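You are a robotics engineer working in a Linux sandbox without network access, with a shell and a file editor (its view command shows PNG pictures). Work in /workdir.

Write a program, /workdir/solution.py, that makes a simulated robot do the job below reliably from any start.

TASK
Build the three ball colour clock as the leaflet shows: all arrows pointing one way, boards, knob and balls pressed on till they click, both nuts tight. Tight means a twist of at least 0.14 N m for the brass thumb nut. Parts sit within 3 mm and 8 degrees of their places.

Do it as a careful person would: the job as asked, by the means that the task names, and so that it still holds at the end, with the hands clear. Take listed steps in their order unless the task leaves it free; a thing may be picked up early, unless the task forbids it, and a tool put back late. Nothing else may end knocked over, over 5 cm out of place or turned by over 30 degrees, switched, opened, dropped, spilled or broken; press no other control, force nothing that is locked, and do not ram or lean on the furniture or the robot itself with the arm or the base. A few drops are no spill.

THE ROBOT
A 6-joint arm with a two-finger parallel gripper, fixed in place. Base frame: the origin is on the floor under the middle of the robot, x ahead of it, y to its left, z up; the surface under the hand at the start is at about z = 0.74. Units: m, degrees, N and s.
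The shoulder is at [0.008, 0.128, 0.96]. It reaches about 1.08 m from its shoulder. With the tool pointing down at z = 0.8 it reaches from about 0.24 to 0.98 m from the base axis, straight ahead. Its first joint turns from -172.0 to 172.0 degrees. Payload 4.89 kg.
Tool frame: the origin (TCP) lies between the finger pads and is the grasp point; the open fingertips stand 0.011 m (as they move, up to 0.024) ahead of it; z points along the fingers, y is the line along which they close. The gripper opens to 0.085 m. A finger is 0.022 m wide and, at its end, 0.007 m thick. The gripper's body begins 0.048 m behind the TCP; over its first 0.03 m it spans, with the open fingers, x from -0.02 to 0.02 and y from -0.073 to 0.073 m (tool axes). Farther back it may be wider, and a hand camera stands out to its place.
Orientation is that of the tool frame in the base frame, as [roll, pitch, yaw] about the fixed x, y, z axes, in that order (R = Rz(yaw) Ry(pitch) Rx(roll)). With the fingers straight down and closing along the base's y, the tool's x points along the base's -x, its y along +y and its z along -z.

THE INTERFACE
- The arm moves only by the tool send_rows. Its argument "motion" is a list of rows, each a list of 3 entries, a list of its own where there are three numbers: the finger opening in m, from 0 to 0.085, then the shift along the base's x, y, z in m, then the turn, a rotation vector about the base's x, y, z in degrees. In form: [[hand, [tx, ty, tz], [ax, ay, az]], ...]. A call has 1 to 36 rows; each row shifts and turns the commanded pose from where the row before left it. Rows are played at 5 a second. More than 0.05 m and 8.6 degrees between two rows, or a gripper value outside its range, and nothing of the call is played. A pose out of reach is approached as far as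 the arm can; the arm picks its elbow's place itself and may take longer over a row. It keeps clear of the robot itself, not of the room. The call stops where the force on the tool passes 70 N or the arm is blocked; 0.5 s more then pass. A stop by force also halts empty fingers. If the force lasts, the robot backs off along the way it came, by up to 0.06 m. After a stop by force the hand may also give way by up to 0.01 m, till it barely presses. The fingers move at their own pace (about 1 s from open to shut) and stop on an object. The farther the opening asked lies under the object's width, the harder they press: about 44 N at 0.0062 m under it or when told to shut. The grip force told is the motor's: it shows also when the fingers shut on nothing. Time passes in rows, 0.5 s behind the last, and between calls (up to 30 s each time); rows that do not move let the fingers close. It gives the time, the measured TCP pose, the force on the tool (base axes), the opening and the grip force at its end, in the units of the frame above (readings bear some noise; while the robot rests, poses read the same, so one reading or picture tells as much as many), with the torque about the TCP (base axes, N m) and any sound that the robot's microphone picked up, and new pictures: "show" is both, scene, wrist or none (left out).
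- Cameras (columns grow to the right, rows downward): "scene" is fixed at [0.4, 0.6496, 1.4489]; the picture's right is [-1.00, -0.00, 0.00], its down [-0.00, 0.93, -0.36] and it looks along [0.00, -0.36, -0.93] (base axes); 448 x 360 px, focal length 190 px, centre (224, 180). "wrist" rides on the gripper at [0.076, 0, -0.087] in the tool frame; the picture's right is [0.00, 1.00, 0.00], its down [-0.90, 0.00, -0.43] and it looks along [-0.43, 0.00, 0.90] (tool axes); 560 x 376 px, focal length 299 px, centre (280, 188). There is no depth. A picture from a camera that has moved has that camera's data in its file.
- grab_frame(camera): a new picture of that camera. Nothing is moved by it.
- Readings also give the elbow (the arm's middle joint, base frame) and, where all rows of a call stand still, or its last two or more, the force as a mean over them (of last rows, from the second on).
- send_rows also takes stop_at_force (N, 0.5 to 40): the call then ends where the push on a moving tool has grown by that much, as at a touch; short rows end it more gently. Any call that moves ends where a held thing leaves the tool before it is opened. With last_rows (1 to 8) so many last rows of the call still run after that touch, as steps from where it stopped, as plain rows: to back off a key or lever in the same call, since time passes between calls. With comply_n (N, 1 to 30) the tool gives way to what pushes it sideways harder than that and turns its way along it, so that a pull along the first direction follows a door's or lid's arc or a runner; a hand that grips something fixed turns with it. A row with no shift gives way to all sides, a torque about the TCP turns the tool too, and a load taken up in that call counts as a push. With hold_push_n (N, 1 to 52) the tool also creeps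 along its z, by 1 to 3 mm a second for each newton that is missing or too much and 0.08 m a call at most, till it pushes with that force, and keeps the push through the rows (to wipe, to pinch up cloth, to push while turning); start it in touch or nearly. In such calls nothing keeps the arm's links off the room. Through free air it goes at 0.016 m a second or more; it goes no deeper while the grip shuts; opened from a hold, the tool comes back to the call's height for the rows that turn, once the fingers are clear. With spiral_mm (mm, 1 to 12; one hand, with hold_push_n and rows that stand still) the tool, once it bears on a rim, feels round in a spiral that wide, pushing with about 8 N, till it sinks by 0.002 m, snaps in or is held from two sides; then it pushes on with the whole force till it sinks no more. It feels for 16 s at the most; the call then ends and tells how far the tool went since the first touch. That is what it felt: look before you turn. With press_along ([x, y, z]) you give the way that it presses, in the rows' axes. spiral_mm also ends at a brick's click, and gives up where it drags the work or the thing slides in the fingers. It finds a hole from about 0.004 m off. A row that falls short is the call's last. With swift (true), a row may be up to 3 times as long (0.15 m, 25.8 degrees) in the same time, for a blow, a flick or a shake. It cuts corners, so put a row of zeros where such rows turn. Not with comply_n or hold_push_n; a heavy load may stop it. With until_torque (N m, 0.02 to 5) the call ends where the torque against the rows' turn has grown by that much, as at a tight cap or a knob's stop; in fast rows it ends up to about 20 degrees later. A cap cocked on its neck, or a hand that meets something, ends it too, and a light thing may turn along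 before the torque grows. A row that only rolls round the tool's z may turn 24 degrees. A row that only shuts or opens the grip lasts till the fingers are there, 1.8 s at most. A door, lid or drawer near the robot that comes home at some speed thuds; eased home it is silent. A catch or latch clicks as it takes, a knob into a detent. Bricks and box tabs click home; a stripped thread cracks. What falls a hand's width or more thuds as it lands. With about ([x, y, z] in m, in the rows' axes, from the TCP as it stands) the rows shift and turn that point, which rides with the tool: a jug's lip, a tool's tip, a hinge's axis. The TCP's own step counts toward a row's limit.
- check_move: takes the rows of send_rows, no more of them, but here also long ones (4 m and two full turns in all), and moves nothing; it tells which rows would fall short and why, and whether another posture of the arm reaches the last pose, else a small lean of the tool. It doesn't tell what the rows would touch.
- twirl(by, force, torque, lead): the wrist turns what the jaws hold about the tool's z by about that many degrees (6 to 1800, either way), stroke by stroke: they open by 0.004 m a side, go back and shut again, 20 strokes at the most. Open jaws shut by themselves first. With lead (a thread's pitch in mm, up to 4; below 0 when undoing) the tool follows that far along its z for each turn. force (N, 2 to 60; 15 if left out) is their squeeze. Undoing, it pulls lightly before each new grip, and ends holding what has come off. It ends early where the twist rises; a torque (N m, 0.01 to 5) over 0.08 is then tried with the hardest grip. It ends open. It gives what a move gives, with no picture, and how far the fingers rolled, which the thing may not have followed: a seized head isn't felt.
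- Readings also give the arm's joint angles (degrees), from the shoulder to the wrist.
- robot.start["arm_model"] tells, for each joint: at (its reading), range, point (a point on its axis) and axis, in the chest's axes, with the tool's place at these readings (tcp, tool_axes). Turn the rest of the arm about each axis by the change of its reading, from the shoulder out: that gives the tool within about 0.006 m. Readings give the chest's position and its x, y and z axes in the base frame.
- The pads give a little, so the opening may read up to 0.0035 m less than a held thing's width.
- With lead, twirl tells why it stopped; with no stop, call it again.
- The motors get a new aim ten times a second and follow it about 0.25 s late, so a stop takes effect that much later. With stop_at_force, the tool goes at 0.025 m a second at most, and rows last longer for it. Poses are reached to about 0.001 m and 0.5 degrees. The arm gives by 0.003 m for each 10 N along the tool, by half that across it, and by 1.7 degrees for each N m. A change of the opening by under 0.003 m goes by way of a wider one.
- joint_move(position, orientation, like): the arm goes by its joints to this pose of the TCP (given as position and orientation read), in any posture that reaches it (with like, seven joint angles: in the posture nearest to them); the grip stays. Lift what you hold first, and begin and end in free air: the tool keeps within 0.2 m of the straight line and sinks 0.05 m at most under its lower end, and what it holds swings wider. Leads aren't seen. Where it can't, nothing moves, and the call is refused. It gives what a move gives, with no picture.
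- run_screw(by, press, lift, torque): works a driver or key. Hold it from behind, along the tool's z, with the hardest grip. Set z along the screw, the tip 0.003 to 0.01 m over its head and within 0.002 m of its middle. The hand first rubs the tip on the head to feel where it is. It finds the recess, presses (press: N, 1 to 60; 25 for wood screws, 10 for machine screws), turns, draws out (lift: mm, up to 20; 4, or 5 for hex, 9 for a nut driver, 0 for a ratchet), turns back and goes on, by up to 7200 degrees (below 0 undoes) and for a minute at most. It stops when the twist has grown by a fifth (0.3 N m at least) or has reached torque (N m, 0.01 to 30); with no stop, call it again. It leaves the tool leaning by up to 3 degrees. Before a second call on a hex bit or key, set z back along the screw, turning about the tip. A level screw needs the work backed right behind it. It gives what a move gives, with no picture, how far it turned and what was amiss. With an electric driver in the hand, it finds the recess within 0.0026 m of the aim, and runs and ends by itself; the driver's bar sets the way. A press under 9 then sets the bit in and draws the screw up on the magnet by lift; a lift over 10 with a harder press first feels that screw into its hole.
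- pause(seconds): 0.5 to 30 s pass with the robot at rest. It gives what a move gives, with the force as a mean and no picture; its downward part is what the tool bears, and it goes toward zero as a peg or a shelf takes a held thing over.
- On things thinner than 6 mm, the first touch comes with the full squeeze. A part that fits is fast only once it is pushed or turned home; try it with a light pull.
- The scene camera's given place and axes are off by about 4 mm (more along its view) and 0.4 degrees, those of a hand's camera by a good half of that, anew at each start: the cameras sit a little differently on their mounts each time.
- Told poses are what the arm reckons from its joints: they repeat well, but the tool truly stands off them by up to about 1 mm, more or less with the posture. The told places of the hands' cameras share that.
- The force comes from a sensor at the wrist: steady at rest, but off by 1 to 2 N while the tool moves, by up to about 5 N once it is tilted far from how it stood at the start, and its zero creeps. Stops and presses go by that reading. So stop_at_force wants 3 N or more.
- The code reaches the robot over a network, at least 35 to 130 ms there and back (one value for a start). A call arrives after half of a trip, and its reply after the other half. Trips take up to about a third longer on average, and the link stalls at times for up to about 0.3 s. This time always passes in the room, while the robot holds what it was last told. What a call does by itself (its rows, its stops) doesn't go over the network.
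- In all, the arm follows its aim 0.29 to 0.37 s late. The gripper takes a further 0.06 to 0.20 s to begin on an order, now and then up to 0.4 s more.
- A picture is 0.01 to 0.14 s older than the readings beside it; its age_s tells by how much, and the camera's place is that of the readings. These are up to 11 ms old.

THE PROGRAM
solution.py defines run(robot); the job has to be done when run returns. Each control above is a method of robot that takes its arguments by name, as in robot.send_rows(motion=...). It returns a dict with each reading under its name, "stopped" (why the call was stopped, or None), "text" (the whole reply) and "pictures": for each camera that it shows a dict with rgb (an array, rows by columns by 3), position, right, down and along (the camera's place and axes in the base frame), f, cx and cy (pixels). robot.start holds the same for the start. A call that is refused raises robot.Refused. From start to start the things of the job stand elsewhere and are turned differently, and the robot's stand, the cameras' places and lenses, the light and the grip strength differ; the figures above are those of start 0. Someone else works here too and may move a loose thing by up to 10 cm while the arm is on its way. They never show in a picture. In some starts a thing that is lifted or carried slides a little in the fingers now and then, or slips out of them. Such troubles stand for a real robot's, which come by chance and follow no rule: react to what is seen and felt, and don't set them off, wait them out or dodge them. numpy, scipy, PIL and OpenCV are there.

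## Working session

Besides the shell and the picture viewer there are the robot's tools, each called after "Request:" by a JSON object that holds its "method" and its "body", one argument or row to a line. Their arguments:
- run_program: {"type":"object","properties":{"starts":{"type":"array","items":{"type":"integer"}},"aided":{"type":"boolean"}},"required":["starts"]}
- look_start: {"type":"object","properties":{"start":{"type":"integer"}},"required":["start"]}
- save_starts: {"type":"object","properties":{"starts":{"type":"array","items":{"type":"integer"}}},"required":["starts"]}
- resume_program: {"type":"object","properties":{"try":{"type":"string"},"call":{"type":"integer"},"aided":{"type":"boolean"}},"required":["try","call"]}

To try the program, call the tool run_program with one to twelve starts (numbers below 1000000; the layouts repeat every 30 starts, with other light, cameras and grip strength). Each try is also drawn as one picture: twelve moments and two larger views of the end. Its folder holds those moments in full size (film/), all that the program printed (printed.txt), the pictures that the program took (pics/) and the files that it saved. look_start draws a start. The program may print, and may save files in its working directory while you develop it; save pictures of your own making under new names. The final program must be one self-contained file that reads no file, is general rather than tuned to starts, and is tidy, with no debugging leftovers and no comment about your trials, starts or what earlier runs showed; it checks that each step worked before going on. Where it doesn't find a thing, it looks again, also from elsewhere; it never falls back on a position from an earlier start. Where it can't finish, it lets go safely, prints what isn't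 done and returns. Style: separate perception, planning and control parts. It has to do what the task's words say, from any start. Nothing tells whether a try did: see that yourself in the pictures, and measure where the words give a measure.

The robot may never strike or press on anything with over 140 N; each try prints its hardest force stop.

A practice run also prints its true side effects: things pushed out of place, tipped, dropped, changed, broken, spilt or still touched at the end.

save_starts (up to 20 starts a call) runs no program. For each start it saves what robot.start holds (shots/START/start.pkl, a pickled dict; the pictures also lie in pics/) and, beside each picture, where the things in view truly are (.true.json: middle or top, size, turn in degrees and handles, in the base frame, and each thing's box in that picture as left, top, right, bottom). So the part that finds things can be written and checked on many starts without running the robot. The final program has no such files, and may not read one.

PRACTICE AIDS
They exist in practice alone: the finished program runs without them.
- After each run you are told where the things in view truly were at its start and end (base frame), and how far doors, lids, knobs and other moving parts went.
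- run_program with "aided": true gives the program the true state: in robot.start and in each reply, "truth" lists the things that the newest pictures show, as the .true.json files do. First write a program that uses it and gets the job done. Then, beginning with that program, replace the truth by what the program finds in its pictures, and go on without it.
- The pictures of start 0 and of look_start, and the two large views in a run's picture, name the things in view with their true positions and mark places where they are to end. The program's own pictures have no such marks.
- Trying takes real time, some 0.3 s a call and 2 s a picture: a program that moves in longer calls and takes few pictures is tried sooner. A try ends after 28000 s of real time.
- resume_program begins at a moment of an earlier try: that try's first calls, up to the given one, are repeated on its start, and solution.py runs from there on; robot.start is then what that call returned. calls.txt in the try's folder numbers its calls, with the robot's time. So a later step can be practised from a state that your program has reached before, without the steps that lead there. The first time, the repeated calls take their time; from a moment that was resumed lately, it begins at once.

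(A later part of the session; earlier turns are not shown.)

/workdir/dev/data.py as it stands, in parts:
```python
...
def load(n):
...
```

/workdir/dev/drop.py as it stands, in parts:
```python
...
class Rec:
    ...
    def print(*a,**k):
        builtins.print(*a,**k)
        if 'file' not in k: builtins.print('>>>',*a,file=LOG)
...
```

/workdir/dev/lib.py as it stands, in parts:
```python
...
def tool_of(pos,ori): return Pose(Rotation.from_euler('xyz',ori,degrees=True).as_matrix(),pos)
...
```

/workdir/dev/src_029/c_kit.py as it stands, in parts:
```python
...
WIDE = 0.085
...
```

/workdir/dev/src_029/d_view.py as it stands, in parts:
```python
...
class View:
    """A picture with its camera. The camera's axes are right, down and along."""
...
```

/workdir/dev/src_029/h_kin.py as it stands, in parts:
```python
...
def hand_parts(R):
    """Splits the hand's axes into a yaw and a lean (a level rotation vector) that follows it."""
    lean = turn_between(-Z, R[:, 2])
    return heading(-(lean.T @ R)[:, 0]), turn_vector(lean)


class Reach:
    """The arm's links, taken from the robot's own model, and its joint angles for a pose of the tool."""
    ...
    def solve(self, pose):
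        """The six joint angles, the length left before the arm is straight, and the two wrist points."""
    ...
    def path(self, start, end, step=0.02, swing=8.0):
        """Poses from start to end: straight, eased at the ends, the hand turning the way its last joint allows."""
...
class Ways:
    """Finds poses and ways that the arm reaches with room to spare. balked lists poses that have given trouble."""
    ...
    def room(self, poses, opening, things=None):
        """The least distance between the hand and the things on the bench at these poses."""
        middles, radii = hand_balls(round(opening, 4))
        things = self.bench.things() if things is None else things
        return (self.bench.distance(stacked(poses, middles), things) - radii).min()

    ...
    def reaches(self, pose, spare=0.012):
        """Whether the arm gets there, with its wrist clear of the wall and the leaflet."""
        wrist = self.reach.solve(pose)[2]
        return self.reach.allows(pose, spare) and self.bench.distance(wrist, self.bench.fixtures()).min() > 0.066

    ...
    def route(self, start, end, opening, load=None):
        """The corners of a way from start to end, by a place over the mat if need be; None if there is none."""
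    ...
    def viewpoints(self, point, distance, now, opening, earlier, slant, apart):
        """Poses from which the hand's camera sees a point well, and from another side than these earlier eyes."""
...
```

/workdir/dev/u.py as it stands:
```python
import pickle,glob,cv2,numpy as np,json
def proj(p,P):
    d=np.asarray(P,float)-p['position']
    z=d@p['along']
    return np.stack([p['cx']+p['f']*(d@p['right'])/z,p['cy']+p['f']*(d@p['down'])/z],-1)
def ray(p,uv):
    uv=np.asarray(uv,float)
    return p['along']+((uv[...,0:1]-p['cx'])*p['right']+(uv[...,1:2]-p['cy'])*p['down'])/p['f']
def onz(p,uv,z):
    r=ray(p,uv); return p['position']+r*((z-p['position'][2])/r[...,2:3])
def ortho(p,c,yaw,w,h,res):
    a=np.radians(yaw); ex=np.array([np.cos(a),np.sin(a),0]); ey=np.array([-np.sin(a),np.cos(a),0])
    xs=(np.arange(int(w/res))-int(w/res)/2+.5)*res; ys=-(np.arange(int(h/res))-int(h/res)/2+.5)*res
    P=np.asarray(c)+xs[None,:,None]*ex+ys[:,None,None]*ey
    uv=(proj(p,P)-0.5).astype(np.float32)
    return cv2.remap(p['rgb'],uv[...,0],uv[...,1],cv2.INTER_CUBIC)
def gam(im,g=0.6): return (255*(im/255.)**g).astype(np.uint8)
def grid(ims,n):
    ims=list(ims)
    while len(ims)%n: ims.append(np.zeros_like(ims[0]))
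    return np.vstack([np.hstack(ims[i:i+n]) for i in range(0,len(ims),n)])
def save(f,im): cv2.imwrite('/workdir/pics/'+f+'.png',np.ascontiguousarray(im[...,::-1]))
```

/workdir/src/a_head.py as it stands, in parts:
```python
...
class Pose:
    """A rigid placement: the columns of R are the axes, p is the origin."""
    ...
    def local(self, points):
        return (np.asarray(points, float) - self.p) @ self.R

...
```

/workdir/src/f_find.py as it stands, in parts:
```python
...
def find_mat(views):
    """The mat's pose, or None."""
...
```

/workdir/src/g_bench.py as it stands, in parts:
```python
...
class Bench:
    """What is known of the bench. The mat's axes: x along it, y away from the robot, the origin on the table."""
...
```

Request:
{"method": "run_program", "body": {
  "starts": [191,198,200,203,205,207,210,216,223,226,231,239]
}}

```text
start 191: the program ran to its end; ended at 1358 s after 524 calls; force stops 0; side effects: none; picture: runs/032_start191/film.png
truly, at the start (base frame, m): clock kit base middle [0.455, 0.608, 0.769], turned -45.0 degrees; black ball bar middle [0.362, 0.515, 0.765], turned -45.0 degrees; blue controller board middle [0.097, 0.689, 0.758], turned -6.0 degrees; red timekeeper board middle [0.232, 0.827, 0.754], turned -170.0 degrees; green lamp board middle [0.525, 0.694, 0.747], turned -172.0 degrees; green lamp board middle [0.17, 0.75, 0.755], turned -155.0 degrees; green lamp board middle [0.48, 0.735, 0.747], turned -64.0 degrees; brass thumb nut middle [0.646, 0.477, 0.755], turned 134.0 degrees; brass thumb nut middle [0.569, 0.248, 0.747], turned -50.0 degrees; white diffuser ball middle [0.384, 0.371, 0.76], turned 166.0 degrees; white diffuser ball middle [0.689, 0.422, 0.768], turned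 -94.0 degrees; white diffuser ball middle [0.571, 0.509, 0.768], turned 132.0 degrees
truly, at the end (base frame, m): clock kit base middle [0.455, 0.608, 0.769], turned -45.0 degrees; black ball bar middle [0.476, 0.629, 0.782], turned -45.0 degrees; blue controller board middle [0.408, 0.61, 0.77], turned -45.0 degrees; red timekeeper board middle [0.475, 0.543, 0.763], turned -45.0 degrees; orange setting knob middle [0.422, 0.596, 0.78], turned -146.0 degrees; brass thumb nut middle [0.409, 0.697, 0.788], turned -69.0 degrees; brass thumb nut middle [0.544, 0.561, 0.788], turned -114.0 degrees; white diffuser ball middle [0.476, 0.629, 0.801], turned 1.0 degrees; white diffuser ball middle [0.509, 0.597, 0.801], turned 146.0 degrees; white diffuser ball middle [0.444, 0.662, 0.801], turned 42.0 degrees; grey project board middle [0.42, 0.573, 0.749], turned -45.0 degrees; colour clock leaflet middle [0.695, 0.747, 0.873], turned -49.0 degrees
right green board: the fingers didn't close on the part
right spacer: the arm stopped on its way: stopped in row 5: the force on the tool changed by as much as was asked; the commanded pose now lies on the row's line, as far along as the tool got
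The clock is built.

start 198: the program ran to its end; ended at 1238 s after 484 calls; force stops 0; side effects: none; picture: runs/032_start198/film.png
truly, at the start (base frame, m): clock kit base middle [0.491, 0.643, 0.769], turned -45.0 degrees; black ball bar middle [0.397, 0.55, 0.765], turned -45.0 degrees; cream spacer middle [0.472, 0.54, 0.757], turned -79.0 degrees; cream spacer middle [0.249, 0.628, 0.757], turned -77.0 degrees; blue controller board middle [0.418, 0.829, 0.76], turned 19.0 degrees; red timekeeper board middle [0.176, 0.793, 0.751], turned -164.0 degrees; green lamp board middle [0.334, 0.682, 0.755], turned -125.0 degrees; green lamp board middle [0.537, 0.745, 0.751], turned -165.0 degrees; green lamp board middle [0.212, 0.899, 0.747], turned 139.0 degrees; orange setting knob middle [0.339, 0.545, 0.755], turned -105.0 degrees; brass thumb nut middle [0.624, 0.33, 0.755], turned 173.0 degrees; brass thumb nut middle [0.581, 0.525, 0.755], turned 170.0 degrees; white diffuser ball middle [0.547, 0.358, 0.768], turned 142.0 degrees; white diffuser ball middle [0.65, 0.39, 0.768], turned 18.0 degrees; white diffuser ball middle [0.718, 0.52, 0.768], turned 33.0 degrees; grey project board middle [0.455, 0.608, 0.749], turned -45.0 degrees
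truly, at the end (base frame, m): clock kit base middle [0.49, 0.643, 0.769], turned -45.0 degrees; black ball bar middle [0.511, 0.665, 0.782], turned -45.0 degrees; blue controller board middle [0.443, 0.645, 0.77], turned -45.0 degrees; red timekeeper board middle [0.51, 0.578, 0.764], turned -46.0 degrees; orange setting knob middle [0.457, 0.631, 0.78], turned -118.0 degrees; brass thumb nut middle [0.579, 0.597, 0.788], turned 50.0 degrees; brass thumb nut middle [0.444, 0.732, 0.788], turned 103.0 degrees; white diffuser ball middle [0.478, 0.697, 0.801], turned -53.0 degrees; white diffuser ball middle [0.511, 0.665, 0.801], turned 64.0 degrees; white diffuser ball middle [0.544, 0.632, 0.801], turned 109.0 degrees; grey project board middle [0.455, 0.608, 0.749], turned -45.0 degrees; colour clock leaflet middle [0.597, 0.876, 0.873], turned -46.0 degrees
The clock is built.

start 200: the program ran to its end; ended at 1285 s after 516 calls; force stops 0; side effects: none; picture: runs/032_start200/film.png
truly, at the start (base frame, m): clock kit base middle [0.573, 0.544, 0.769], turned 133.0 degrees; black ball bar middle [0.433, 0.444, 0.765], turned -45.0 degrees; cream spacer middle [0.364, 0.389, 0.749], turned 37.0 degrees; blue controller board middle [0.311, 0.444, 0.756], turned 143.0 degrees; green lamp board middle [0.347, 0.65, 0.755], turned 150.0 degrees; green lamp board middle [0.474, 0.736, 0.752], turned -97.0 degrees; brass thumb nut middle [0.726, 0.296, 0.755], turned -122.0 degrees; brass thumb nut middle [0.789, 0.275, 0.747], turned -16.0 degrees; white diffuser ball middle [0.554, 0.32, 0.768], turned 84.0 degrees; white diffuser ball middle [0.744, 0.433, 0.768], turned 50.0 degrees; white diffuser ball middle [0.427,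 0.293, 0.76], turned 14.0 degrees; grey project board middle [0.491, 0.502, 0.749], turned -45.0 degrees; colour clock leaflet middle [0.685, 0.768, 0.873], turned -49.0 degrees
truly, at the end (base frame, m): clock kit base middle [0.572, 0.544, 0.769], turned 133.0 degrees; black ball bar middle [0.55, 0.524, 0.782], turned -47.0 degrees; blue controller board middle [0.62, 0.54, 0.77], turned 133.0 degrees; red timekeeper board middle [0.555, 0.61, 0.763], turned 133.0 degrees; orange setting knob middle [0.606, 0.555, 0.78], turned -23.0 degrees; brass thumb nut middle [0.616, 0.454, 0.788], turned 99.0 degrees; brass thumb nut middle [0.485, 0.594, 0.788], turned 128.0 degrees; white diffuser ball middle [0.55, 0.524, 0.801], turned 37.0 degrees; white diffuser ball middle [0.581, 0.49, 0.801], turned 168.0 degrees; white diffuser ball middle [0.519, 0.558, 0.801], turned -48.0 degrees; grey project board middle [0.491, 0.502, 0.749], turned -45.0 degrees; colour clock leaflet middle [0.685, 0.768, 0.873], turned -49.0 degrees
right spacer: the part has shifted in the fingers
The clock is built.

start 203: the program ran to its end; ended at 5 s after 1 calls; force stops 0; side effects: none; picture: runs/032_start203/film.png
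truly, at the start (base frame, m): clock kit base middle [0.484, 0.573, 0.769], turned 134.0 degrees; black ball bar middle [0.362, 0.515, 0.765], turned -45.0 degrees; blue controller board middle [0.248, 0.637, 0.76], turned -117.0 degrees; red timekeeper board middle [0.279, 0.863, 0.754], turned 137.0 degrees; green lamp board middle [0.134, 0.821, 0.747], turned -7.0 degrees; green lamp board middle [0.472, 0.735, 0.752], turned 80.0 degrees; green lamp board middle [0.25, 0.534, 0.752], turned -46.0 degrees; orange setting knob middle [0.472, 0.438, 0.755], turned -129.0 degrees; brass thumb nut middle [0.361, 0.418, 0.748], turned -100.0 degrees; brass thumb nut middle [0.644, 0.559, 0.749], turned 47.0 degrees; white diffuser ball middle [0.54, 0.371, 0.768], turned -112.0 degrees; white diffuser ball middle [0.769, 0.534, 0.76], turned -161.0 degrees; white diffuser ball middle [0.398, 0.709, 0.768], turned -38.0 degrees
truly, at the end (base frame, m): clock kit base middle [0.484, 0.573, 0.769], turned 134.0 degrees; black ball bar middle [0.362, 0.515, 0.765], turned -45.0 degrees; blue controller board middle [0.248, 0.637, 0.76], turned -117.0 degrees; red timekeeper board middle [0.279, 0.863, 0.754], turned 137.0 degrees; green lamp board middle [0.134, 0.821, 0.747], turned -7.0 degrees; green lamp board middle [0.472, 0.735, 0.752], turned 80.0 degrees; green lamp board middle [0.25, 0.534, 0.752], turned -46.0 degrees; orange setting knob middle [0.472, 0.438, 0.755], turned -129.0 degrees; brass thumb nut middle [0.361, 0.418, 0.748], turned -100.0 degrees; brass thumb nut middle [0.644, 0.559, 0.749], turned 47.0 degrees; white diffuser ball middle [0.54, 0.371, 0.768], turned -112.0 degrees; white diffuser ball middle [0.769, 0.534, 0.76], turned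 -161.0 degrees; white diffuser ball middle [0.398, 0.709, 0.768], turned -38.0 degrees
looking round: there is no place to look from
looking round: there is no place to look from
looking round: there is no place to look from
Not done: red board, blue board, left green board, middle green board, right green board, knob, left spacer, right spacer, bar, left nut, right nut, left ball, middle ball, right ball

start 205: the program ran to its end; ended at 1248 s after 482 calls; force stops 0; side effects: none; picture: runs/032_start205/film.png
truly, at the start (base frame, m): clock kit base middle [0.491, 0.573, 0.769], turned -45.0 degrees; black ball bar middle [0.397, 0.479, 0.765], turned -45.0 degrees; cream spacer middle [0.301, 0.599, 0.757], turned -24.0 degrees; cream spacer middle [0.338, 0.436, 0.749], turned -106.0 degrees; blue controller board middle [0.326, 0.881, 0.757], turned -61.0 degrees; red timekeeper board middle [0.371, 0.718, 0.754], turned 131.0 degrees; green lamp board middle [0.245, 0.847, 0.747], turned -63.0 degrees; green lamp board middle [0.185, 0.711, 0.755], turned -110.0 degrees; green lamp board middle [0.235, 0.783, 0.752], turned 54.0 degrees; orange setting knob middle [0.194, 0.557, 0.747], turned -32.0 degrees; brass thumb nut middle [0.419, 0.359, 0.747], turned -139.0 degrees; brass thumb nut middle [0.595, 0.475, 0.755], turned -169.0 degrees; white diffuser ball middle [0.785, 0.465, 0.76], turned 108.0 degrees; white diffuser ball middle [0.686, 0.344, 0.768], turned -48.0 degrees; white diffuser ball middle [0.762, 0.329, 0.76], turned 64.0 degrees; grey project board middle [0.455, 0.537, 0.749], turned -45.0 degrees
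truly, at the end (base frame, m): clock kit base middle [0.49, 0.572, 0.769], turned -45.0 degrees; black ball bar middle [0.511, 0.594, 0.782], turned -45.0 degrees; blue controller board middle [0.443, 0.574, 0.77], turned -45.0 degrees; red timekeeper board middle [0.51, 0.507, 0.763], turned -46.0 degrees; orange setting knob middle [0.457, 0.56, 0.78], turned -55.0 degrees; brass thumb nut middle [0.444, 0.661, 0.788], turned 5.0 degrees; brass thumb nut middle [0.58, 0.526, 0.788], turned 94.0 degrees; white diffuser ball middle [0.544, 0.561, 0.801], turned 168.0 degrees; white diffuser ball middle [0.478, 0.626, 0.801], turned -168.0 degrees; white diffuser ball middle [0.511, 0.594, 0.801], turned 49.0 degrees; grey project board middle [0.455, 0.537, 0.749], turned -45.0 degrees; colour clock leaflet middle [0.668, 0.777, 0.873], turned -31.0 degrees
The clock is built.

start 207: the program ran to its end; ended at 2067 s after 782 calls; force stops 0; side effects: none; picture: runs/032_start207/film.png
truly, at the start (base frame, m): clock kit base middle [0.455, 0.467, 0.769], turned -45.0 degrees; black ball bar middle [0.307, 0.43, 0.765], turned 135.0 degrees; blue controller board middle [0.18, 0.6, 0.76], turned 91.0 degrees; red timekeeper board middle [0.225, 0.392, 0.746], turned 166.0 degrees; green lamp board middle [0.551, 0.525, 0.747], turned -96.0 degrees; brass thumb nut middle [0.615, 0.459, 0.747], turned -54.0 degrees; white diffuser ball middle [0.791, 0.195, 0.76], turned -120.0 degrees; white diffuser ball middle [0.377, 0.208, 0.76], turned 17.0 degrees; white diffuser ball middle [0.628, 0.161, 0.76], turned -63.0 degrees; grey project board middle [0.42, 0.431, 0.749], turned -45.0 degrees
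truly, at the end (base frame, m): clock kit base middle [0.455, 0.466, 0.769], turned -45.0 degrees; black ball bar middle [0.476, 0.488, 0.782], turned -45.0 degrees; blue controller board middle [0.408, 0.468, 0.77], turned -45.0 degrees; red timekeeper board middle [0.475, 0.401, 0.763], turned -45.0 degrees; orange setting knob middle [0.422, 0.454, 0.78], turned 26.0 degrees; brass thumb nut middle [0.544, 0.419, 0.788], turned -34.0 degrees; brass thumb nut middle [0.409, 0.555, 0.788], turned -24.0 degrees; white diffuser ball middle [0.509, 0.455, 0.801], turned -98.0 degrees; white diffuser ball middle [0.444, 0.52, 0.801], turned -103.0 degrees; white diffuser ball middle [0.476, 0.488, 0.801], turned 162.0 degrees; grey project board middle [0.42, 0.431, 0.749], turned -45.0 degrees; colour clock leaflet middle [0.656, 0.643, 0.873], turned -39.0 degrees
left ball: the part doesn't go on
left ball: the part doesn't go on
The clock is built.

start 210: the program ran to its end; ended at 1305 s after 487 calls; force stops 0; side effects: none; picture: runs/032_start210/film.png
truly, at the start (base frame, m): clock kit base middle [0.455, 0.467, 0.769], turned -45.0 degrees; black ball bar middle [0.362, 0.373, 0.765], turned -45.0 degrees; cream spacer middle [0.385, 0.767, 0.749], turned 44.0 degrees; cream spacer middle [0.273, 0.489, 0.757], turned -137.0 degrees; blue controller board middle [0.226, 0.646, 0.76], turned -44.0 degrees; red timekeeper board middle [0.132, 0.622, 0.746], turned -102.0 degrees; green lamp board middle [0.221, 0.474, 0.755], turned 72.0 degrees; green lamp board middle [0.147, 0.704, 0.747], turned -7.0 degrees; green lamp board middle [0.141, 0.528, 0.755], turned -84.0 degrees; orange setting knob middle [0.168, 0.448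, 0.747], turned -100.0 degrees; brass thumb nut middle [0.555, 0.508, 0.749], turned -178.0 degrees; brass thumb nut middle [0.471, 0.255, 0.755], turned -55.0 degrees; white diffuser ball middle [0.73, 0.238, 0.76], turned 110.0 degrees; white diffuser ball middle [0.449, 0.164, 0.76], turned 125.0 degrees; white diffuser ball middle [0.755, 0.376, 0.76], turned -33.0 degrees
truly, at the end (base frame, m): clock kit base middle [0.455, 0.466, 0.769], turned -45.0 degrees; black ball bar middle [0.477, 0.488, 0.782], turned 135.0 degrees; blue controller board middle [0.408, 0.468, 0.77], turned -45.0 degrees; red timekeeper board middle [0.475, 0.401, 0.764], turned -45.0 degrees; orange setting knob middle [0.422, 0.454, 0.78], turned -175.0 degrees; brass thumb nut middle [0.545, 0.42, 0.788], turned -155.0 degrees; brass thumb nut middle [0.408, 0.555, 0.788], turned 127.0 degrees; white diffuser ball middle [0.477, 0.488, 0.801], turned -115.0 degrees; white diffuser ball middle [0.51, 0.455, 0.801], turned 95.0 degrees; white diffuser ball middle [0.444, 0.52, 0.801], turned -153.0 degrees; grey project board middle [0.42, 0.431, 0.749], turned -45.0 degrees; colour clock leaflet middle [0.634, 0.67, 0.873], turned -50.0 degrees
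The clock is built.

start 216: the program ran to its end; ended at 1295 s after 513 calls; force stops 0; side effects: none; picture: runs/032_start216/film.png
truly, at the start (base frame, m): clock kit base middle [0.526, 0.608, 0.769], turned -45.0 degrees; black ball bar middle [0.433, 0.515, 0.765], turned -45.0 degrees; cream spacer middle [0.425, 0.388, 0.749], turned 165.0 degrees; cream spacer middle [0.367, 0.446, 0.749], turned 37.0 degrees; blue controller board middle [0.369, 0.774, 0.76], turned -39.0 degrees; red timekeeper board middle [0.361, 0.885, 0.754], turned -153.0 degrees; green lamp board middle [0.164, 0.782, 0.747], turned -24.0 degrees; green lamp board middle [0.231, 0.894, 0.747], turned -102.0 degrees; green lamp board middle [0.532, 0.741, 0.751], turned -45.0 degrees; orange setting knob middle [0.309, 0.528, 0.747], turned -41.0 degrees; brass thumb nut middle [0.299, 0.602, 0.755], turned -134.0 degrees; brass thumb nut middle [0.564, 0.344, 0.755], turned -45.0 degrees; white diffuser ball middle [0.518, 0.302, 0.76], turned 155.0 degrees; white diffuser ball middle [0.464, 0.348, 0.76], turned -129.0 degrees; white diffuser ball middle [0.652, 0.506, 0.768], turned -144.0 degrees; grey project board middle [0.491, 0.573, 0.749], turned -45.0 degrees
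truly, at the end (base frame, m): clock kit base middle [0.526, 0.608, 0.769], turned -45.0 degrees; black ball bar middle [0.548, 0.629, 0.782], turned -45.0 degrees; blue controller board middle [0.479, 0.61, 0.77], turned -45.0 degrees; red timekeeper board middle [0.546, 0.543, 0.763], turned -45.0 degrees; orange setting knob middle [0.493, 0.596, 0.78], turned 100.0 degrees; brass thumb nut middle [0.479, 0.697, 0.788], turned -85.0 degrees; brass thumb nut middle [0.615, 0.562, 0.788], turned -137.0 degrees; white diffuser ball middle [0.58, 0.597, 0.801], turned -144.0 degrees; white diffuser ball middle [0.515, 0.662, 0.801], turned 52.0 degrees; white diffuser ball middle [0.548, 0.629, 0.801], turned 172.0 degrees; grey project board middle [0.491, 0.573, 0.749], turned -45.0 degrees; colour clock leaflet middle [0.697, 0.821, 0.873], turned -37.0 degrees
middle green board: the part is no longer there
The clock is built.

start 223: the program ran to its end; ended at 1354 s after 528 calls; force stops 0; side effects: none; picture: runs/032_start223/film.png
truly, at the start (base frame, m): clock kit base middle [0.561, 0.573, 0.769], turned -45.0 degrees; black ball bar middle [0.468, 0.479, 0.765], turned -45.0 degrees; cream spacer middle [0.197, 0.78, 0.749], turned 7.0 degrees; cream spacer middle [0.476, 0.897, 0.749], turned -177.0 degrees; blue controller board middle [0.345, 0.478, 0.752], turned -46.0 degrees; red timekeeper board middle [0.486, 0.75, 0.754], turned 80.0 degrees; green lamp board middle [0.204, 0.694, 0.747], turned 111.0 degrees; green lamp board middle [0.205, 0.613, 0.747], turned 158.0 degrees; green lamp board middle [0.253, 0.559, 0.747], turned -94.0 degrees; orange setting knob middle [0.27, 0.68, 0.755], turned 154.0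 degrees; brass thumb nut middle [0.771, 0.221, 0.747], turned -136.0 degrees; white diffuser ball middle [0.673, 0.412, 0.768], turned -49.0 degrees; white diffuser ball middle [0.833, 0.427, 0.768], turned 22.0 degrees; white diffuser ball middle [0.508, 0.311, 0.76], turned 100.0 degrees
truly, at the end (base frame, m): clock kit base middle [0.561, 0.573, 0.769], turned -45.0 degrees; black ball bar middle [0.582, 0.593, 0.782], turned -45.0 degrees; blue controller board middle [0.514, 0.575, 0.77], turned -45.0 degrees; red timekeeper board middle [0.581, 0.507, 0.764], turned -46.0 degrees; orange setting knob middle [0.528, 0.561, 0.78], turned 63.0 degrees; brass thumb nut middle [0.65, 0.526, 0.788], turned 29.0 degrees; brass thumb nut middle [0.514, 0.662, 0.788], turned 2.0 degrees; white diffuser ball middle [0.55, 0.626, 0.801], turned -169.0 degrees; white diffuser ball middle [0.582, 0.593, 0.801], turned 157.0 degrees; white diffuser ball middle [0.615, 0.561, 0.801], turned -51.0 degrees; grey project board middle [0.526, 0.538, 0.749], turned -45.0 degrees; colour clock leaflet middle [0.767, 0.747, 0.873], turned -53.0 degrees
left spacer: the part is no longer there
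The clock is built.

start 226: the program ran to its end; ended at 1850 s after 747 calls; force stops 0; side effects: clock ball2 on the floor; picture: runs/032_start226/film.png
truly, at the start (base frame, m): clock kit base middle [0.526, 0.467, 0.769], turned -45.0 degrees; black ball bar middle [0.303, 0.44, 0.76], turned -19.0 degrees; cream spacer middle [0.369, 0.305, 0.749], turned -140.0 degrees; cream spacer middle [0.375, 0.728, 0.757], turned -56.0 degrees; blue controller board middle [0.395, 0.835, 0.752], turned -71.0 degrees; red timekeeper board middle [0.156, 0.574, 0.746], turned 138.0 degrees; green lamp board middle [0.192, 0.544, 0.755], turned 24.0 degrees; green lamp board middle [0.433, 0.697, 0.753], turned -119.0 degrees; green lamp board middle [0.533, 0.611, 0.747], turned -69.0 degrees; orange setting knob middle [0.25, 0.629, 0.755], turned -153.0 degrees; brass thumb nut middle [0.454, 0.25, 0.751], turned 137.0 degrees; white diffuser ball middle [0.617, 0.344, 0.768], turned 95.0 degrees; white diffuser ball middle [0.569, 0.165, 0.768], turned 81.0 degrees; white diffuser ball middle [0.888, 0.217, 0.76], turned -10.0 degrees; grey project board middle [0.491, 0.431, 0.749], turned -45.0 degrees
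truly, at the end (base frame, m): clock kit base middle [0.526, 0.467, 0.769], turned -45.0 degrees; black ball bar middle [0.547, 0.487, 0.782], turned -45.0 degrees; blue controller board middle [0.478, 0.468, 0.77], turned -45.0 degrees; red timekeeper board middle [0.546, 0.402, 0.763], turned -45.0 degrees; brass thumb nut middle [0.615, 0.42, 0.788], turned 78.0 degrees; brass thumb nut middle [0.479, 0.555, 0.788], turned 175.0 degrees; white diffuser ball middle [0.547, 0.487, 0.801], turned -70.0 degrees; white diffuser ball middle [0.515, 0.52, 0.801], turned -53.0 degrees; colour clock leaflet middle [0.7, 0.693, 0.873], turned -50.0 degrees
middle green board: the part is no longer there
bar: the part slipped out of the fingers
right ball: the part doesn't go on
right ball: the part slipped out of the fingers
right ball: no ball is to be found
right ball: no ball is to be found
right ball: no ball is to be found
right ball: no ball is to be found
right ball: no ball is to be found
right ball: no ball is to be found
Not done: right ball

start 231: the program ran to its end; ended at 1263 s after 504 calls; force stops 0; side effects: none; picture: runs/032_start231/film.png
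truly, at the start (base frame, m): clock kit base middle [0.414, 0.544, 0.769], turned -56.0 degrees; black ball bar middle [0.287, 0.407, 0.758], turned 93.0 degrees; cream spacer middle [0.187, 0.859, 0.749], turned 48.0 degrees; blue controller board middle [0.261, 0.912, 0.752], turned 14.0 degrees; red timekeeper board middle [0.312, 0.829, 0.746], turned -73.0 degrees; green lamp board middle [0.03, 0.734, 0.747], turned 139.0 degrees; green lamp board middle [0.074, 0.561, 0.752], turned 80.0 degrees; green lamp board middle [0.116, 0.686, 0.755], turned 16.0 degrees; orange setting knob middle [0.315, 0.675, 0.755], turned -169.0 degrees; brass thumb nut middle [0.331, 0.256, 0.747], turned -72.0 degrees; brass thumb nut middle [0.629, 0.447, 0.747], turned -98.0 degrees; white diffuser ball middle [0.549, 0.278, 0.768], turned -63.0 degrees; white diffuser ball middle [0.49, 0.199, 0.768], turned 159.0 degrees; white diffuser ball middle [0.46, 0.356, 0.768], turned -50.0 degrees; grey project board middle [0.349, 0.502, 0.749], turned -45.0 degrees
truly, at the end (base frame, m): clock kit base middle [0.414, 0.544, 0.769], turned -56.0 degrees; black ball bar middle [0.438, 0.561, 0.782], turned 125.0 degrees; blue controller board middle [0.368, 0.554, 0.77], turned -55.0 degrees; red timekeeper board middle [0.421, 0.476, 0.763], turned -56.0 degrees; orange setting knob middle [0.379, 0.538, 0.78], turned -156.0 degrees; brass thumb nut middle [0.493, 0.481, 0.788], turned -102.0 degrees; brass thumb nut middle [0.384, 0.64, 0.788], turned 139.0 degrees; white diffuser ball middle [0.464, 0.523, 0.801], turned 61.0 degrees; white diffuser ball middle [0.438, 0.561, 0.801], turned -136.0 degrees; white diffuser ball middle [0.412, 0.599, 0.801], turned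 104.0 degrees; grey project board middle [0.349, 0.502, 0.749], turned -45.0 degrees; colour clock leaflet middle [0.588, 0.735, 0.873], turned -33.0 degrees
The clock is built.

start 239: the program ran to its end; ended at 1652 s after 660 calls; force stops 0; side effects: none; picture: runs/032_start239/film.png
truly, at the start (base frame, m): clock kit base middle [0.346, 0.583, 0.769], turned 144.0 degrees; black ball bar middle [0.108, 0.538, 0.754], turned -52.0 degrees; cream spacer middle [0.196, 0.427, 0.747], turned 127.0 degrees; blue controller board middle [0.032, 0.74, 0.757], turned -30.0 degrees; red timekeeper board middle [0.097, 0.857, 0.746], turned 38.0 degrees; green lamp board middle [-0.013, 0.624, 0.747], turned -33.0 degrees; green lamp board middle [0.137, 0.621, 0.755], turned -18.0 degrees; orange setting knob middle [0.42, 0.671, 0.747], turned 165.0 degrees; brass thumb nut middle [0.43, 0.417, 0.755], turned -68.0 degrees; brass thumb nut middle [0.231, 0.39, 0.747], turned 68.0 degrees; white diffuser ball middle [0.603, 0.576, 0.759], turned 18.0 degrees; white diffuser ball middle [0.553, 0.331, 0.768], turned -157.0 degrees; white diffuser ball middle [0.445, 0.235, 0.768], turned -38.0 degrees; grey project board middle [0.314, 0.537, 0.749], turned -45.0 degrees; colour clock leaflet middle [0.516, 0.805, 0.873], turned -43.0 degrees
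truly, at the end (base frame, m): clock kit base middle [0.346, 0.583, 0.769], turned 144.0 degrees; black ball bar middle [0.327, 0.559, 0.782], turned -36.0 degrees; blue controller board middle [0.393, 0.588, 0.77], turned 144.0 degrees; red timekeeper board middle [0.316, 0.644, 0.763], turned 144.0 degrees; orange setting knob middle [0.377, 0.6, 0.78], turned 113.0 degrees; brass thumb nut middle [0.406, 0.502, 0.788], turned -167.0 degrees; brass thumb nut middle [0.25, 0.615, 0.788], turned 109.0 degrees; white diffuser ball middle [0.29, 0.586, 0.801], turned 82.0 degrees; white diffuser ball middle [0.327, 0.559, 0.801], turned 136.0 degrees; white diffuser ball middle [0.364, 0.532, 0.801], turned -89.0 degrees; grey project board middle [0.314, 0.537, 0.749], turned -45.0 degrees; colour clock leaflet middle [0.516, 0.805, 0.873], turned -43.0 degrees
left nut: the part slipped out of the fingers
left nut: the part slipped out of the fingers
right nut: the part slipped out of the fingers
The clock is built.
```

Request:
{"method": "save_starts", "body": {
  "starts": [203]
}}

```text
shots/203: start.pkl, pics/000_scene.true.json, pics/000_wrist.true.json
```

```bash
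cd /workdir; cat runs/032_start203/calls.txt | cut -c1-300; ls runs/032_start203/pics; cat src/k_arm.py; sed -n '1,/^class Ways/p' src/h_kin.py
```

```text
1 5.4 s send_rows
000_scene.json
000_scene.png
000_wrist.json
000_wrist.png
# ======================================================================== control: the arm

class Trouble(Exception):
    """A step has not gone as planned; it may be tried again."""


class Arm:
    """Sends the robot's calls and keeps its last readings.

    held is the part in the fingers, in the tool's axes; balked lists the poses that have given trouble.
    """

    def __init__(self, robot):
        self.robot, self.reach = robot, Reach(robot.start)
        self.opening, self.mount, self.clicks, self.held, self.balked = WIDE, Pose(), 0, None, []
        self.read(robot.start)

    def read(self, reply):
        self.pose = Pose(Rotation.from_euler("xyz", reply["orientation"], degrees=True).as_matrix(), reply["position"])
        self.width, self.torque = reply["gripper_width"], np.array(reply["ft_torque"])
        self.text, self.stopped = reply.get("text", ""), reply.get("stopped") or ""
        self.heard = " ".join(line for line in self.text.split("\n") if line.startswith("heard"))
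        self.clicks += "snap" in self.heard or "click" in self.heard
        self.reply = reply  #D
        if self.heard or self.stopped and "as was asked" not in self.stopped: log("   !", self.heard, self.stopped[:90])  #D

    def call(self, control, **arguments):
        try:
            self.read(getattr(self.robot, control)(**arguments))
        except self.robot.Refused as refusal:
            raise Trouble("the robot refused a call: %s" % refusal) from refusal

    def part(self):
        """The held part, where it is now."""
        return self.held.at(self.pose @ self.held.pose)

    def row(self, shift=(0, 0, 0), spin=(0, 0, 0)):
        return [float(self.opening), [float(s) for s in shift], [float(s) for s in spin]]

    def send(self, rows, **options):
        """Plays rows; tells whether all of them ran."""
        for i in range(0, len(rows), 36):
            self.call("send_rows", motion=rows[i:i + 36], **options)
            if "left the tool" in self.stopped:
                raise Trouble("the part slipped out of the fingers")
            if self.stopped or "out of reach" in self.text:
                return False
        return True

    def follow(self, corners, step=0.04, **options):
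        """Goes from corner to corner in straight lines, resting at each."""
        rows, here = [], self.pose
        for corner in corners:
            if max(np.divide(here.apart(corner), (0.0002, 0.15))) > 1:
                path = self.reach.path(here, corner, step, 7.5)
                rows += [self.row(b.p - a.p, turn_vector(b.R @ a.R.T)) for a, b in zip(path, path[1:])] + [self.row()]
                here = corner
        if not self.send(rows, **options):
            self.balked.append(corners[-1])
            raise Trouble("the arm stopped on its way: %s" % (self.stopped or "out of reach"))

    def align(self, pose):
        """Creeps to a pose close by. A small miss is half chance, so only half of it is made good."""
        self.follow([pose], 0.003, stop_at_force=6)
        self.follow([self.pose.toward(pose, 0.5 if self.pose.apart(pose)[0] < 0.0013 else 1)], 0.003, stop_at_force=6)

    def push(self, depth, force, pace=0.001):
        """Goes straight down until it meets this force; tells whether it did."""
        count = max(1, int(np.ceil(depth / pace)))
        return not self.send([self.row(-Z * depth / count)] * count, stop_at_force=force)

    def rise(self, shift):
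        """Moves clear by this shift, or by as much of it as the arm reaches."""
        share = next((s for s in (1, 0.7, 0.4) if self.reach.allows(self.pose.shifted(s * shift), 0.002)), 0.2)
        self.follow([self.pose.shifted(share * shift)], 0.012)

    def set_fingers(self, opening):
        self.opening = float(np.clip(opening, 0.0, WIDE))
        self.send([self.row()] * 2)

    def look(self):
        reply = self.robot.grab_frame(camera="wrist")
        self.truth = reply.get("truth", [])  #D
        return View(reply["pictures"]["wrist"], self.pose, self.width, self.mount)


# ======================================================================== planning: the arm's reach and its ways

HAND_DOWN = np.diag([-1.0, 1.0, -1.0])
HEADROOM = 0.054
CLEAR_OF_ITSELF = np.array([[-180, 180], [-15, 180], [-180, 154], [-360, 360], [21, 159], [-180, 180]])


def hand(yaw, pitch=0.0):
    """The hand's axes. Its camera looks toward yaw; the fingers lean that way by pitch."""
    return turn(Z * yaw) @ turn(-Y * pitch) @ HAND_DOWN


def hand_parts(R):
    """Splits the hand's axes into a yaw and a lean (a level rotation vector) that follows it."""
    lean = turn_between(-Z, R[:, 2])
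    return heading(-(lean.T @ R)[:, 0]), turn_vector(lean)


class Reach:
    """The arm's links, taken from the robot's own model, and its joint angles for a pose of the tool."""

    def __init__(self, start):
        model = start["arm_model"]
        points, chest = np.array(model["point"]), np.array(start["chest position"])
        self.pivot = chest + points[0]
        out = level(model["at"][0])
        side = np.cross(Z, out)
        shoulder, elbow, wrist, neck = ([(points[i] - points[0]) @ out, points[i][2]] for i in (1, 3, 4, 5))
        self.upper = np.linalg.norm(np.subtract(elbow, shoulder))
        self.fore = np.linalg.norm(np.subtract(wrist, elbow))
        tcp, along = np.array(model["tcp"]), np.array(model["tool_axes"])[:, 2]
        self.offset = (points[5] - points[0]) @ side
        self.tool = (tcp - points[5]) @ along
        self.knuckle = np.linalg.norm(tcp - self.tool * along - points[5] - ((tcp - points[5]) @ side) * side) \
            + np.linalg.norm(np.subtract(neck, wrist))
        self.ranges = np.clip(np.delete(np.array(model["range"]), 2, 0), *CLEAR_OF_ITSELF.T[..., None])

    def solve(self, pose):
        """The six joint angles, the length left before the arm is straight, and the two wrist points."""
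        centre = pose.p - self.tool * pose.R[:, 2] - self.pivot
        swing = heading(centre) - np.degrees(np.arcsin(min(1.0, self.offset / max(np.hypot(*centre[:2]), 1e-6))))
        out, side = level(swing), level(swing + 90)
        link = unit(np.cross(pose.R[:, 2], side))
        wrist = centre - self.knuckle * link
        span = np.hypot(wrist @ out, wrist[2])
        bend = np.arccos(np.clip((span ** 2 - self.upper ** 2 - self.fore ** 2) / (2 * self.upper * self.fore), -1, 1))
        raised = np.arctan2(wrist @ out, wrist[2]) - np.arctan2(self.fore * np.sin(bend),
                                                                self.upper + self.fore * np.cos(bend))
        nod = np.degrees(raised + bend - np.arctan2(link @ out, link[2])) + 90
        roll = np.degrees(np.arctan2(pose.R[:, 1] @ link, -pose.R[:, 0] @ link))
        joints = np.array([swing, np.degrees(raised), np.degrees(bend), nod, angle(pose.R[:, 2], side), roll])
        return joints, self.upper + self.fore - span, self.pivot + np.array([centre, wrist - self.offset * side])

    def allows(self, pose, spare=0.012):
        """Whether the arm gets to a pose with that length to spare, and with its joints well inside their ranges."""
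        joints, slack, _ = self.solve(pose)
        inside = np.minimum(joints - self.ranges[:, 0], self.ranges[:, 1] - joints).min()
        return bool(slack > spare and inside > min(8.0, 1500 * spare - 1))

    def path(self, start, end, step=0.02, swing=8.0):
        """Poses from start to end: straight, eased at the ends, the hand turning the way its last joint allows."""
        (yaw0, lean0), (yaw1, lean1) = hand_parts(start.R), hand_parts(end.R)
        first, last = self.solve(start)[0], self.solve(end)[0]
        rough = (last[0] - last[5]) - (first[0] - first[5])
        sweep = rough + wrap(yaw1 - yaw0 - rough)
        n = int(np.ceil(max(np.linalg.norm(end.p - start.p) / step,
                            (abs(sweep) + np.linalg.norm(lean1 - lean0)) / swing, 1)))
        return [Pose(turn(lean0 + s * (lean1 - lean0)) @ hand(yaw0 + s * sweep), start.p + s * (end.p - start.p))
                for s in np.concatenate([[0], (np.arange(n) + 0.5) / n, [1]])]


class Ways:
```

View /workdir/runs/032_start203/film.png

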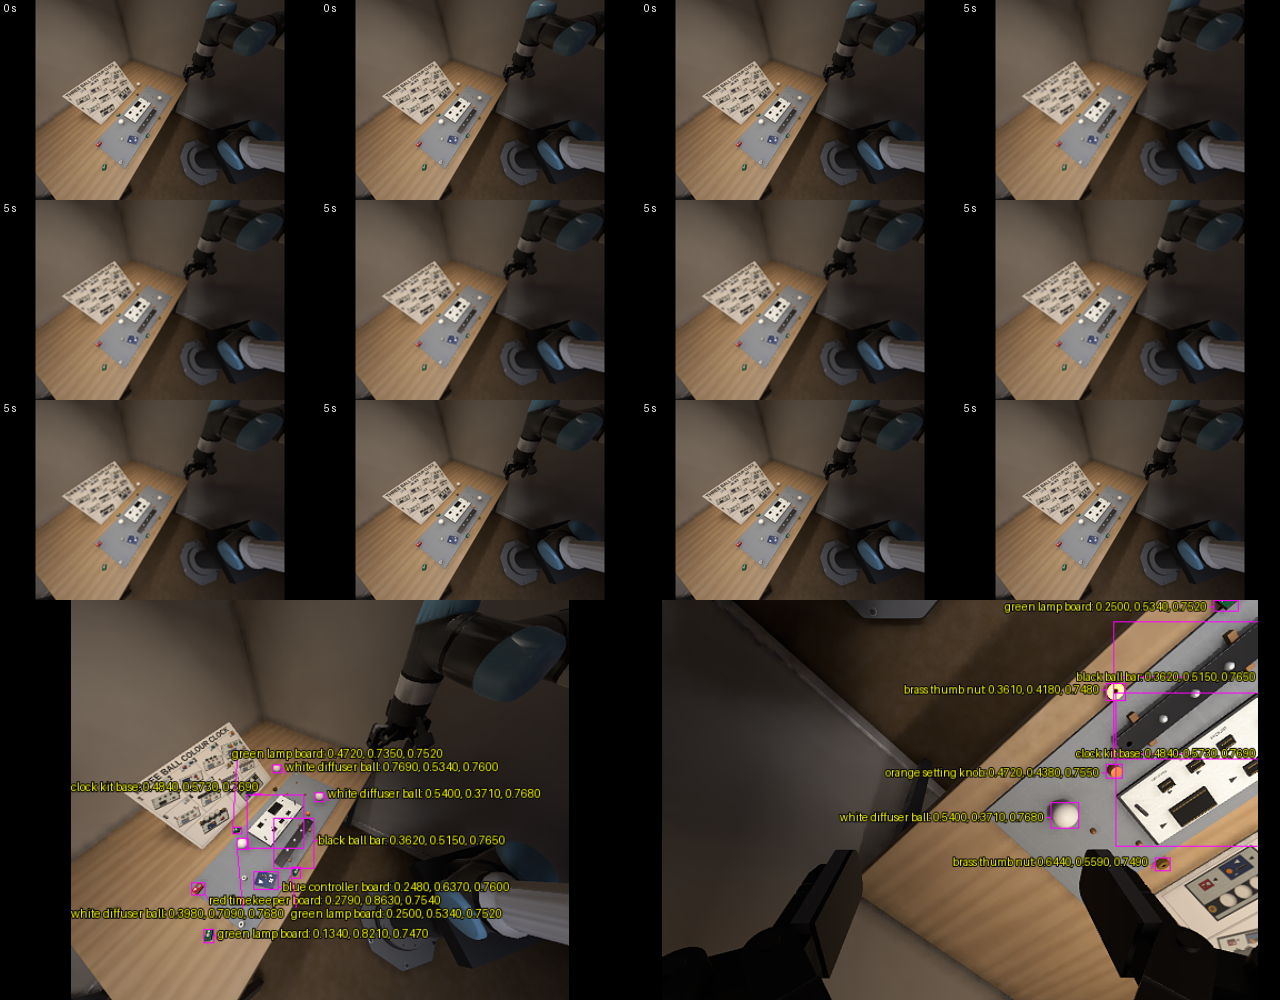

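```bash
cd /workdir/dev; export OMP_NUM_THREADS=1; cat lib.py | head -20; cat > q4.py <<'E'
from lib import *
import pickle,sys
st=pickle.load(open('/workdir/shots/203/start.pkl','rb'))
scene=View(st['pictures']['scene'])
mat=find_mat([scene]); print('mat',mat.p,mat.yaw,mat.tilt)
b=Bench(mat); r=Reach(st); w=Ways(b,r)
pose=Pose(Rotation.from_euler('xyz',st['orientation'],degrees=True).as_matrix(),st['position'])
print(pose.p,st['joint angles'],r.solve(pose)[0], 'room',w.room([pose],WIDE),'reaches',w.reaches(pose), b.mat.local(pose.p), b.mat.local(r.solve(pose)[2]))
vp=list(w.viewpoints(b.mat([0,0.1,0]),0.45,pose,WIDE,[],20,45)); print(len(vp))
for p in vp[:12]: print(p.p.round(3),np.round(hand_parts(p.R)[0]),w.route(pose,p,WIDE) is not None)
E
python3 q4.py
```

```text
import glob,pickle,json,os,sys,time
for _f in sorted(glob.glob('/workdir/src/[a-y]_*.py')): exec(compile(open(_f).read(),_f,'exec'),globals())
from u import gam,grid,save
np.set_printoptions(precision=3,suppress=True,linewidth=170)
def tool_of(pos,ori): return Pose(Rotation.from_euler('xyz',ori,degrees=True).as_matrix(),pos)
def draw(view,edges,k=2,box=None,g=0.7):
    im=cv2.resize(gam(view.rgb,g),None,fx=k,fy=k,interpolation=cv2.INTER_CUBIC)
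    for e in edges:
        st=getattr(e,'strength',np.ones(len(e.uv))); off=getattr(e,'offset',np.zeros(len(e.uv)))
        for (u,v),s,o in zip(e.uv,st,off):
            c=(0,255,0) if s>0.3 and abs(o)<0.8 else (255,0,255)
            cv2.circle(im,(int(round(((u+.5)*k-.5)*16)),int(round(((v+.5)*k-.5)*16))),12,c,-1,cv2.LINE_AA,4)
    if box is not None:
        (u,v),r=box; im=cv2.getRectSubPix(im,(int(2*r*k),int(2*r*k)),(float(u*k),float(v*k)))
    return im
def log(*a): pass
def against_truth(*a): return ''
mat [0.427 0.578 0.74 ] -44.85893218445141 0.0016203856831412701
[0.385 0.214 1.095] [13.2, -17.2, 0.0, 111.5, 94.4, 90.0, 13.2] [ 13.251 -17.326 111.673  94.444  90.023  13.251] room 0.28816440015341727 reaches False [ 0.227 -0.287  0.355] [[ 0.227 -0.287  0.596]
 [ 0.287 -0.444  0.596]]
65
[0.452 0.661 1.085] -15.0 False
[0.452 0.636 1.085] 15.0 False
[0.464 0.682 1.085] -45.0 False
[0.464 0.615 1.085] 45.0 False
[0.591 0.556 1.063] -45.0 False
[0.485 0.694 1.085] -75.0 False
[0.485 0.603 1.085] 75.0 False
[0.367 0.683 1.062] -15.0 False
[0.367 0.614 1.062] 15.0 False
[0.532 0.521 1.063] -75.0 False
[0.51  0.603 1.085] 105.0 False
[0.402 0.553 1.062] 45.0 False
```

View /workdir/shots/203/pics/000_scene.png

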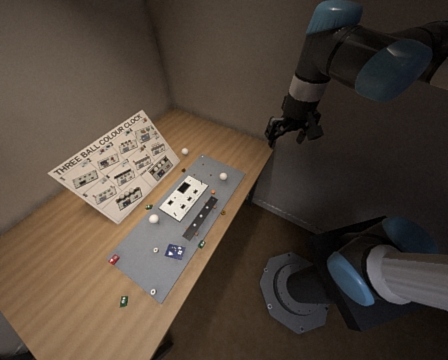

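```bash
cd /workdir/dev; export OMP_NUM_THREADS=1; cat > q5.py <<'E'
from lib import *
import pickle,sys
from multiprocessing import Pool
def one(n):
    st=pickle.load(open('/workdir/shots/%d/start.pkl'%n,'rb'))
    mat=find_mat([View(st['pictures']['scene'])])
    if mat is None: return '%d no mat'%n
    b=Bench(mat); r=Reach(st); w=Ways(b,r)
    pose=tool_of(st['position'],st['orientation'])
    vp=list(itertools.islice(w.viewpoints(b.mat([0,0.1,0]),0.45,pose,WIDE,[],20,45),12))
    rs=[w.route(pose,p,WIDE) for p in vp[:4]]
    return '%d L%d %s j %s reaches %s routes %s'%(n,n%30,pose.p.round(2),np.round(np.delete(st['joint angles'],2)),w.reaches(pose,0.002),[x and len(x) for x in rs])
ns=sorted(int(os.path.basename(f)) for f in glob.glob('/workdir/shots/*'))
if len(sys.argv)>1: ns=[n for n in ns if n>=int(sys.argv[1])]
with Pool(4) as p: print('\n'.join(p.map(one,ns)))
E
nproc; time python3 q5.py
```

```text
1
0 L0 [0.47 0.31 1.02] j [ 22.   3. 105. 108.  90.  22.] reaches True routes [3, 3, 3, 3]
1 L1 [-0.15  0.59  1.03] j [ 98.  18.  86. 103.  90.  97.] reaches True routes [3, 3, 3, 3]
2 L2 [0.39 0.46 1.03] j [ 40.  10.  96. 106.  90.  40.] reaches True routes [3, 3, 3, 3]
3 L3 [0.46 0.38 1.09] j [30.  6. 92. 98. 90. 30.] reaches True routes [3, 3, 3, 3]
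4 L4 [0.5  0.26 1.05] j [ 16.   2. 101. 103.  90.  16.] reaches True routes [3, 3, 3, 3]
5 L5 [0.32 0.3  1.04] j [ 30. -15. 118. 103.  90.  30.] reaches False routes [3, 3, 3, 3]
6 L6 [-0.05  0.5   1.06] j [ 87.   1. 101. 102.  90.  87.] reaches True routes [3, 3, 3, 3]
7 L7 [-0.07  0.6   1.04] j [ 90.  16.  87. 103.  90.  90.] reaches True routes [3, 3, 3, 3]
8 L8 [-0.14  0.54  1.08] j [97. 10. 88. 98. 90. 97.] reaches True routes [3, 3, 3, 3]
9 L9 [0.34 0.43 1.03] j [ 42.   2. 105. 107.  90.  41.] reaches True routes [3, 3, 3, 3]
10 L10 [0.36 0.4  1.07] j [ 37.  -0. 101. 101.  90.  37.] reaches True routes [3, 3, 3, 3]
11 L11 [-0.06  0.45  1.08] j [ 89.  -5. 104. 100.  90.  89.] reaches True routes [3, 3, 3, 3]
12 L12 [0.17 0.44 1.09] j [ 59.  -8. 106.  98.  90.  59.] reaches True routes [3, 3, 3, 3]
13 L13 [0.38 0.4  1.06] j [ 36.   1. 102. 103.  90.  36.] reaches True routes [3, 3, 3, 3]
14 L14 [0.61 0.11 0.99] j [ -3.  10. 101. 111.  90.  -3.] reaches True routes [3, 3, 3, 3]
15 L15 [0.11 0.53 1.02] j [ 70.   6. 101. 108.  90.  70.] reaches True routes [3, 3, 3, 3]
16 L16 [0.59 0.26 1.08] j [13. 11. 86. 98. 90. 12.] reaches True routes [3, 3, 3, 3]
17 L17 [0.22 0.41 1.03] j [ 51.  -8. 113. 106.  90.  51.] reaches True routes [3, 3, 3, 3]
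18 L18 [0.55 0.1  1.08] j [-3. -1. 99. 99. 90. -3.] reaches True routes [3, 3, 3, 3]
19 L19 [0.58 0.18 1.01] j [  5.   9. 101. 110.  90.   5.] reaches True routes [3, 3, 3, 3]
20 L20 [0.54 0.12 1.08] j [ -1.  -1. 101. 100.  90.  -1.] reaches True routes [3, 3, 3, 3]
21 L21 [0.06 0.62 1.06] j [ 78.  17.  84. 100.  90.  78.] reaches True routes [3, 3, 3, 3]
22 L22 [0.21 0.59 1.  ] j [ 63.  16.  93. 109.  90.  63.] reaches True routes [3, 3, 3, 3]
23 L23 [0.55 0.11 1.03] j [ -3.   1. 106. 107.  90.  -3.] reaches True routes [3, 3, 3, 3]
24 L24 [-0.01  0.53  1.05] j [ 83.   5.  98. 103.  90.  83.] reaches True routes [3, 3, 3, 3]
25 L25 [0.49 0.23 1.08] j [ 12.  -2. 101.  99.  90.  12.] reaches True routes [3, 3, 3, 3]
26 L26 [0.45 0.31 1.02] j [ 23.   2. 107. 109.  90.  23.] reaches True routes [3, 3, 3, 3]
27 L27 [0.56 0.06 1.02] j [ -9.   2. 107. 109.  90.  -9.] reaches True routes [3, 3, 3, 3]
28 L28 [0.29 0.34 1.09] j [ 37. -14. 109.  96.  90.  37.] reaches False routes [3, 3, 3, 3]
29 L29 [-0.12  0.5   1.04] j [ 95.   6. 100. 106.  90.  96.] reaches True routes [3, 3, 3, 3]
30 L0 [0.55 0.1  1.04] j [ -3.   0. 104. 105.  90.  -4.] reaches True routes [3, 3, 3, 3]
31 L1 [-0.05  0.46  1.  ] j [ 87.  -2. 113. 112.  90.  87.] reaches True routes [3, 3, 3, 3]
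32 L2 [0.13 0.46 1.01] j [ 64.  -3. 113. 110.  90.  64.] reaches True routes [3, 3, 3, 3]
33 L3 [0.5  0.32 1.02] j [ 22.   7. 100. 107.  90.  22.] reaches True routes [3, 3, 3, 3]
34 L4 [0.31 0.42 1.07] j [ 43.  -2. 102. 100.  90.  43.] reaches True routes [3, 3, 3, 3]
35 L5 [0.45 0.24 1.04] j [ 14.  -6. 110. 104.  90.  14.] reaches True routes [3, 3, 3, 3]
36 L6 [0.53 0.14 1.  ] j [  1.   1. 110. 111.  90.   1.] reaches True routes [3, 3, 3, 3]
37 L7 [0.51 0.34 1.09] j [23.  8. 90. 98. 90. 23.] reaches True routes [3, 3, 3, 3]
38 L8 [0.37 0.25 1.  ] j [ 19. -13. 123. 110.  90.  18.] reaches False routes [3, 3, 3, 3]
39 L9 [0.24 0.48 1.02] j [ 54.   3. 105. 108.  90.  54.] reaches True routes [3, 3, 3, 3]
203 L23 [0.39 0.21 1.09] j [ 13. -17. 112.  94.  90.  13.] reaches False routes [None, None, None, None]
real	0m15.252s
user	0m28.238s
sys	0m0.515s
```

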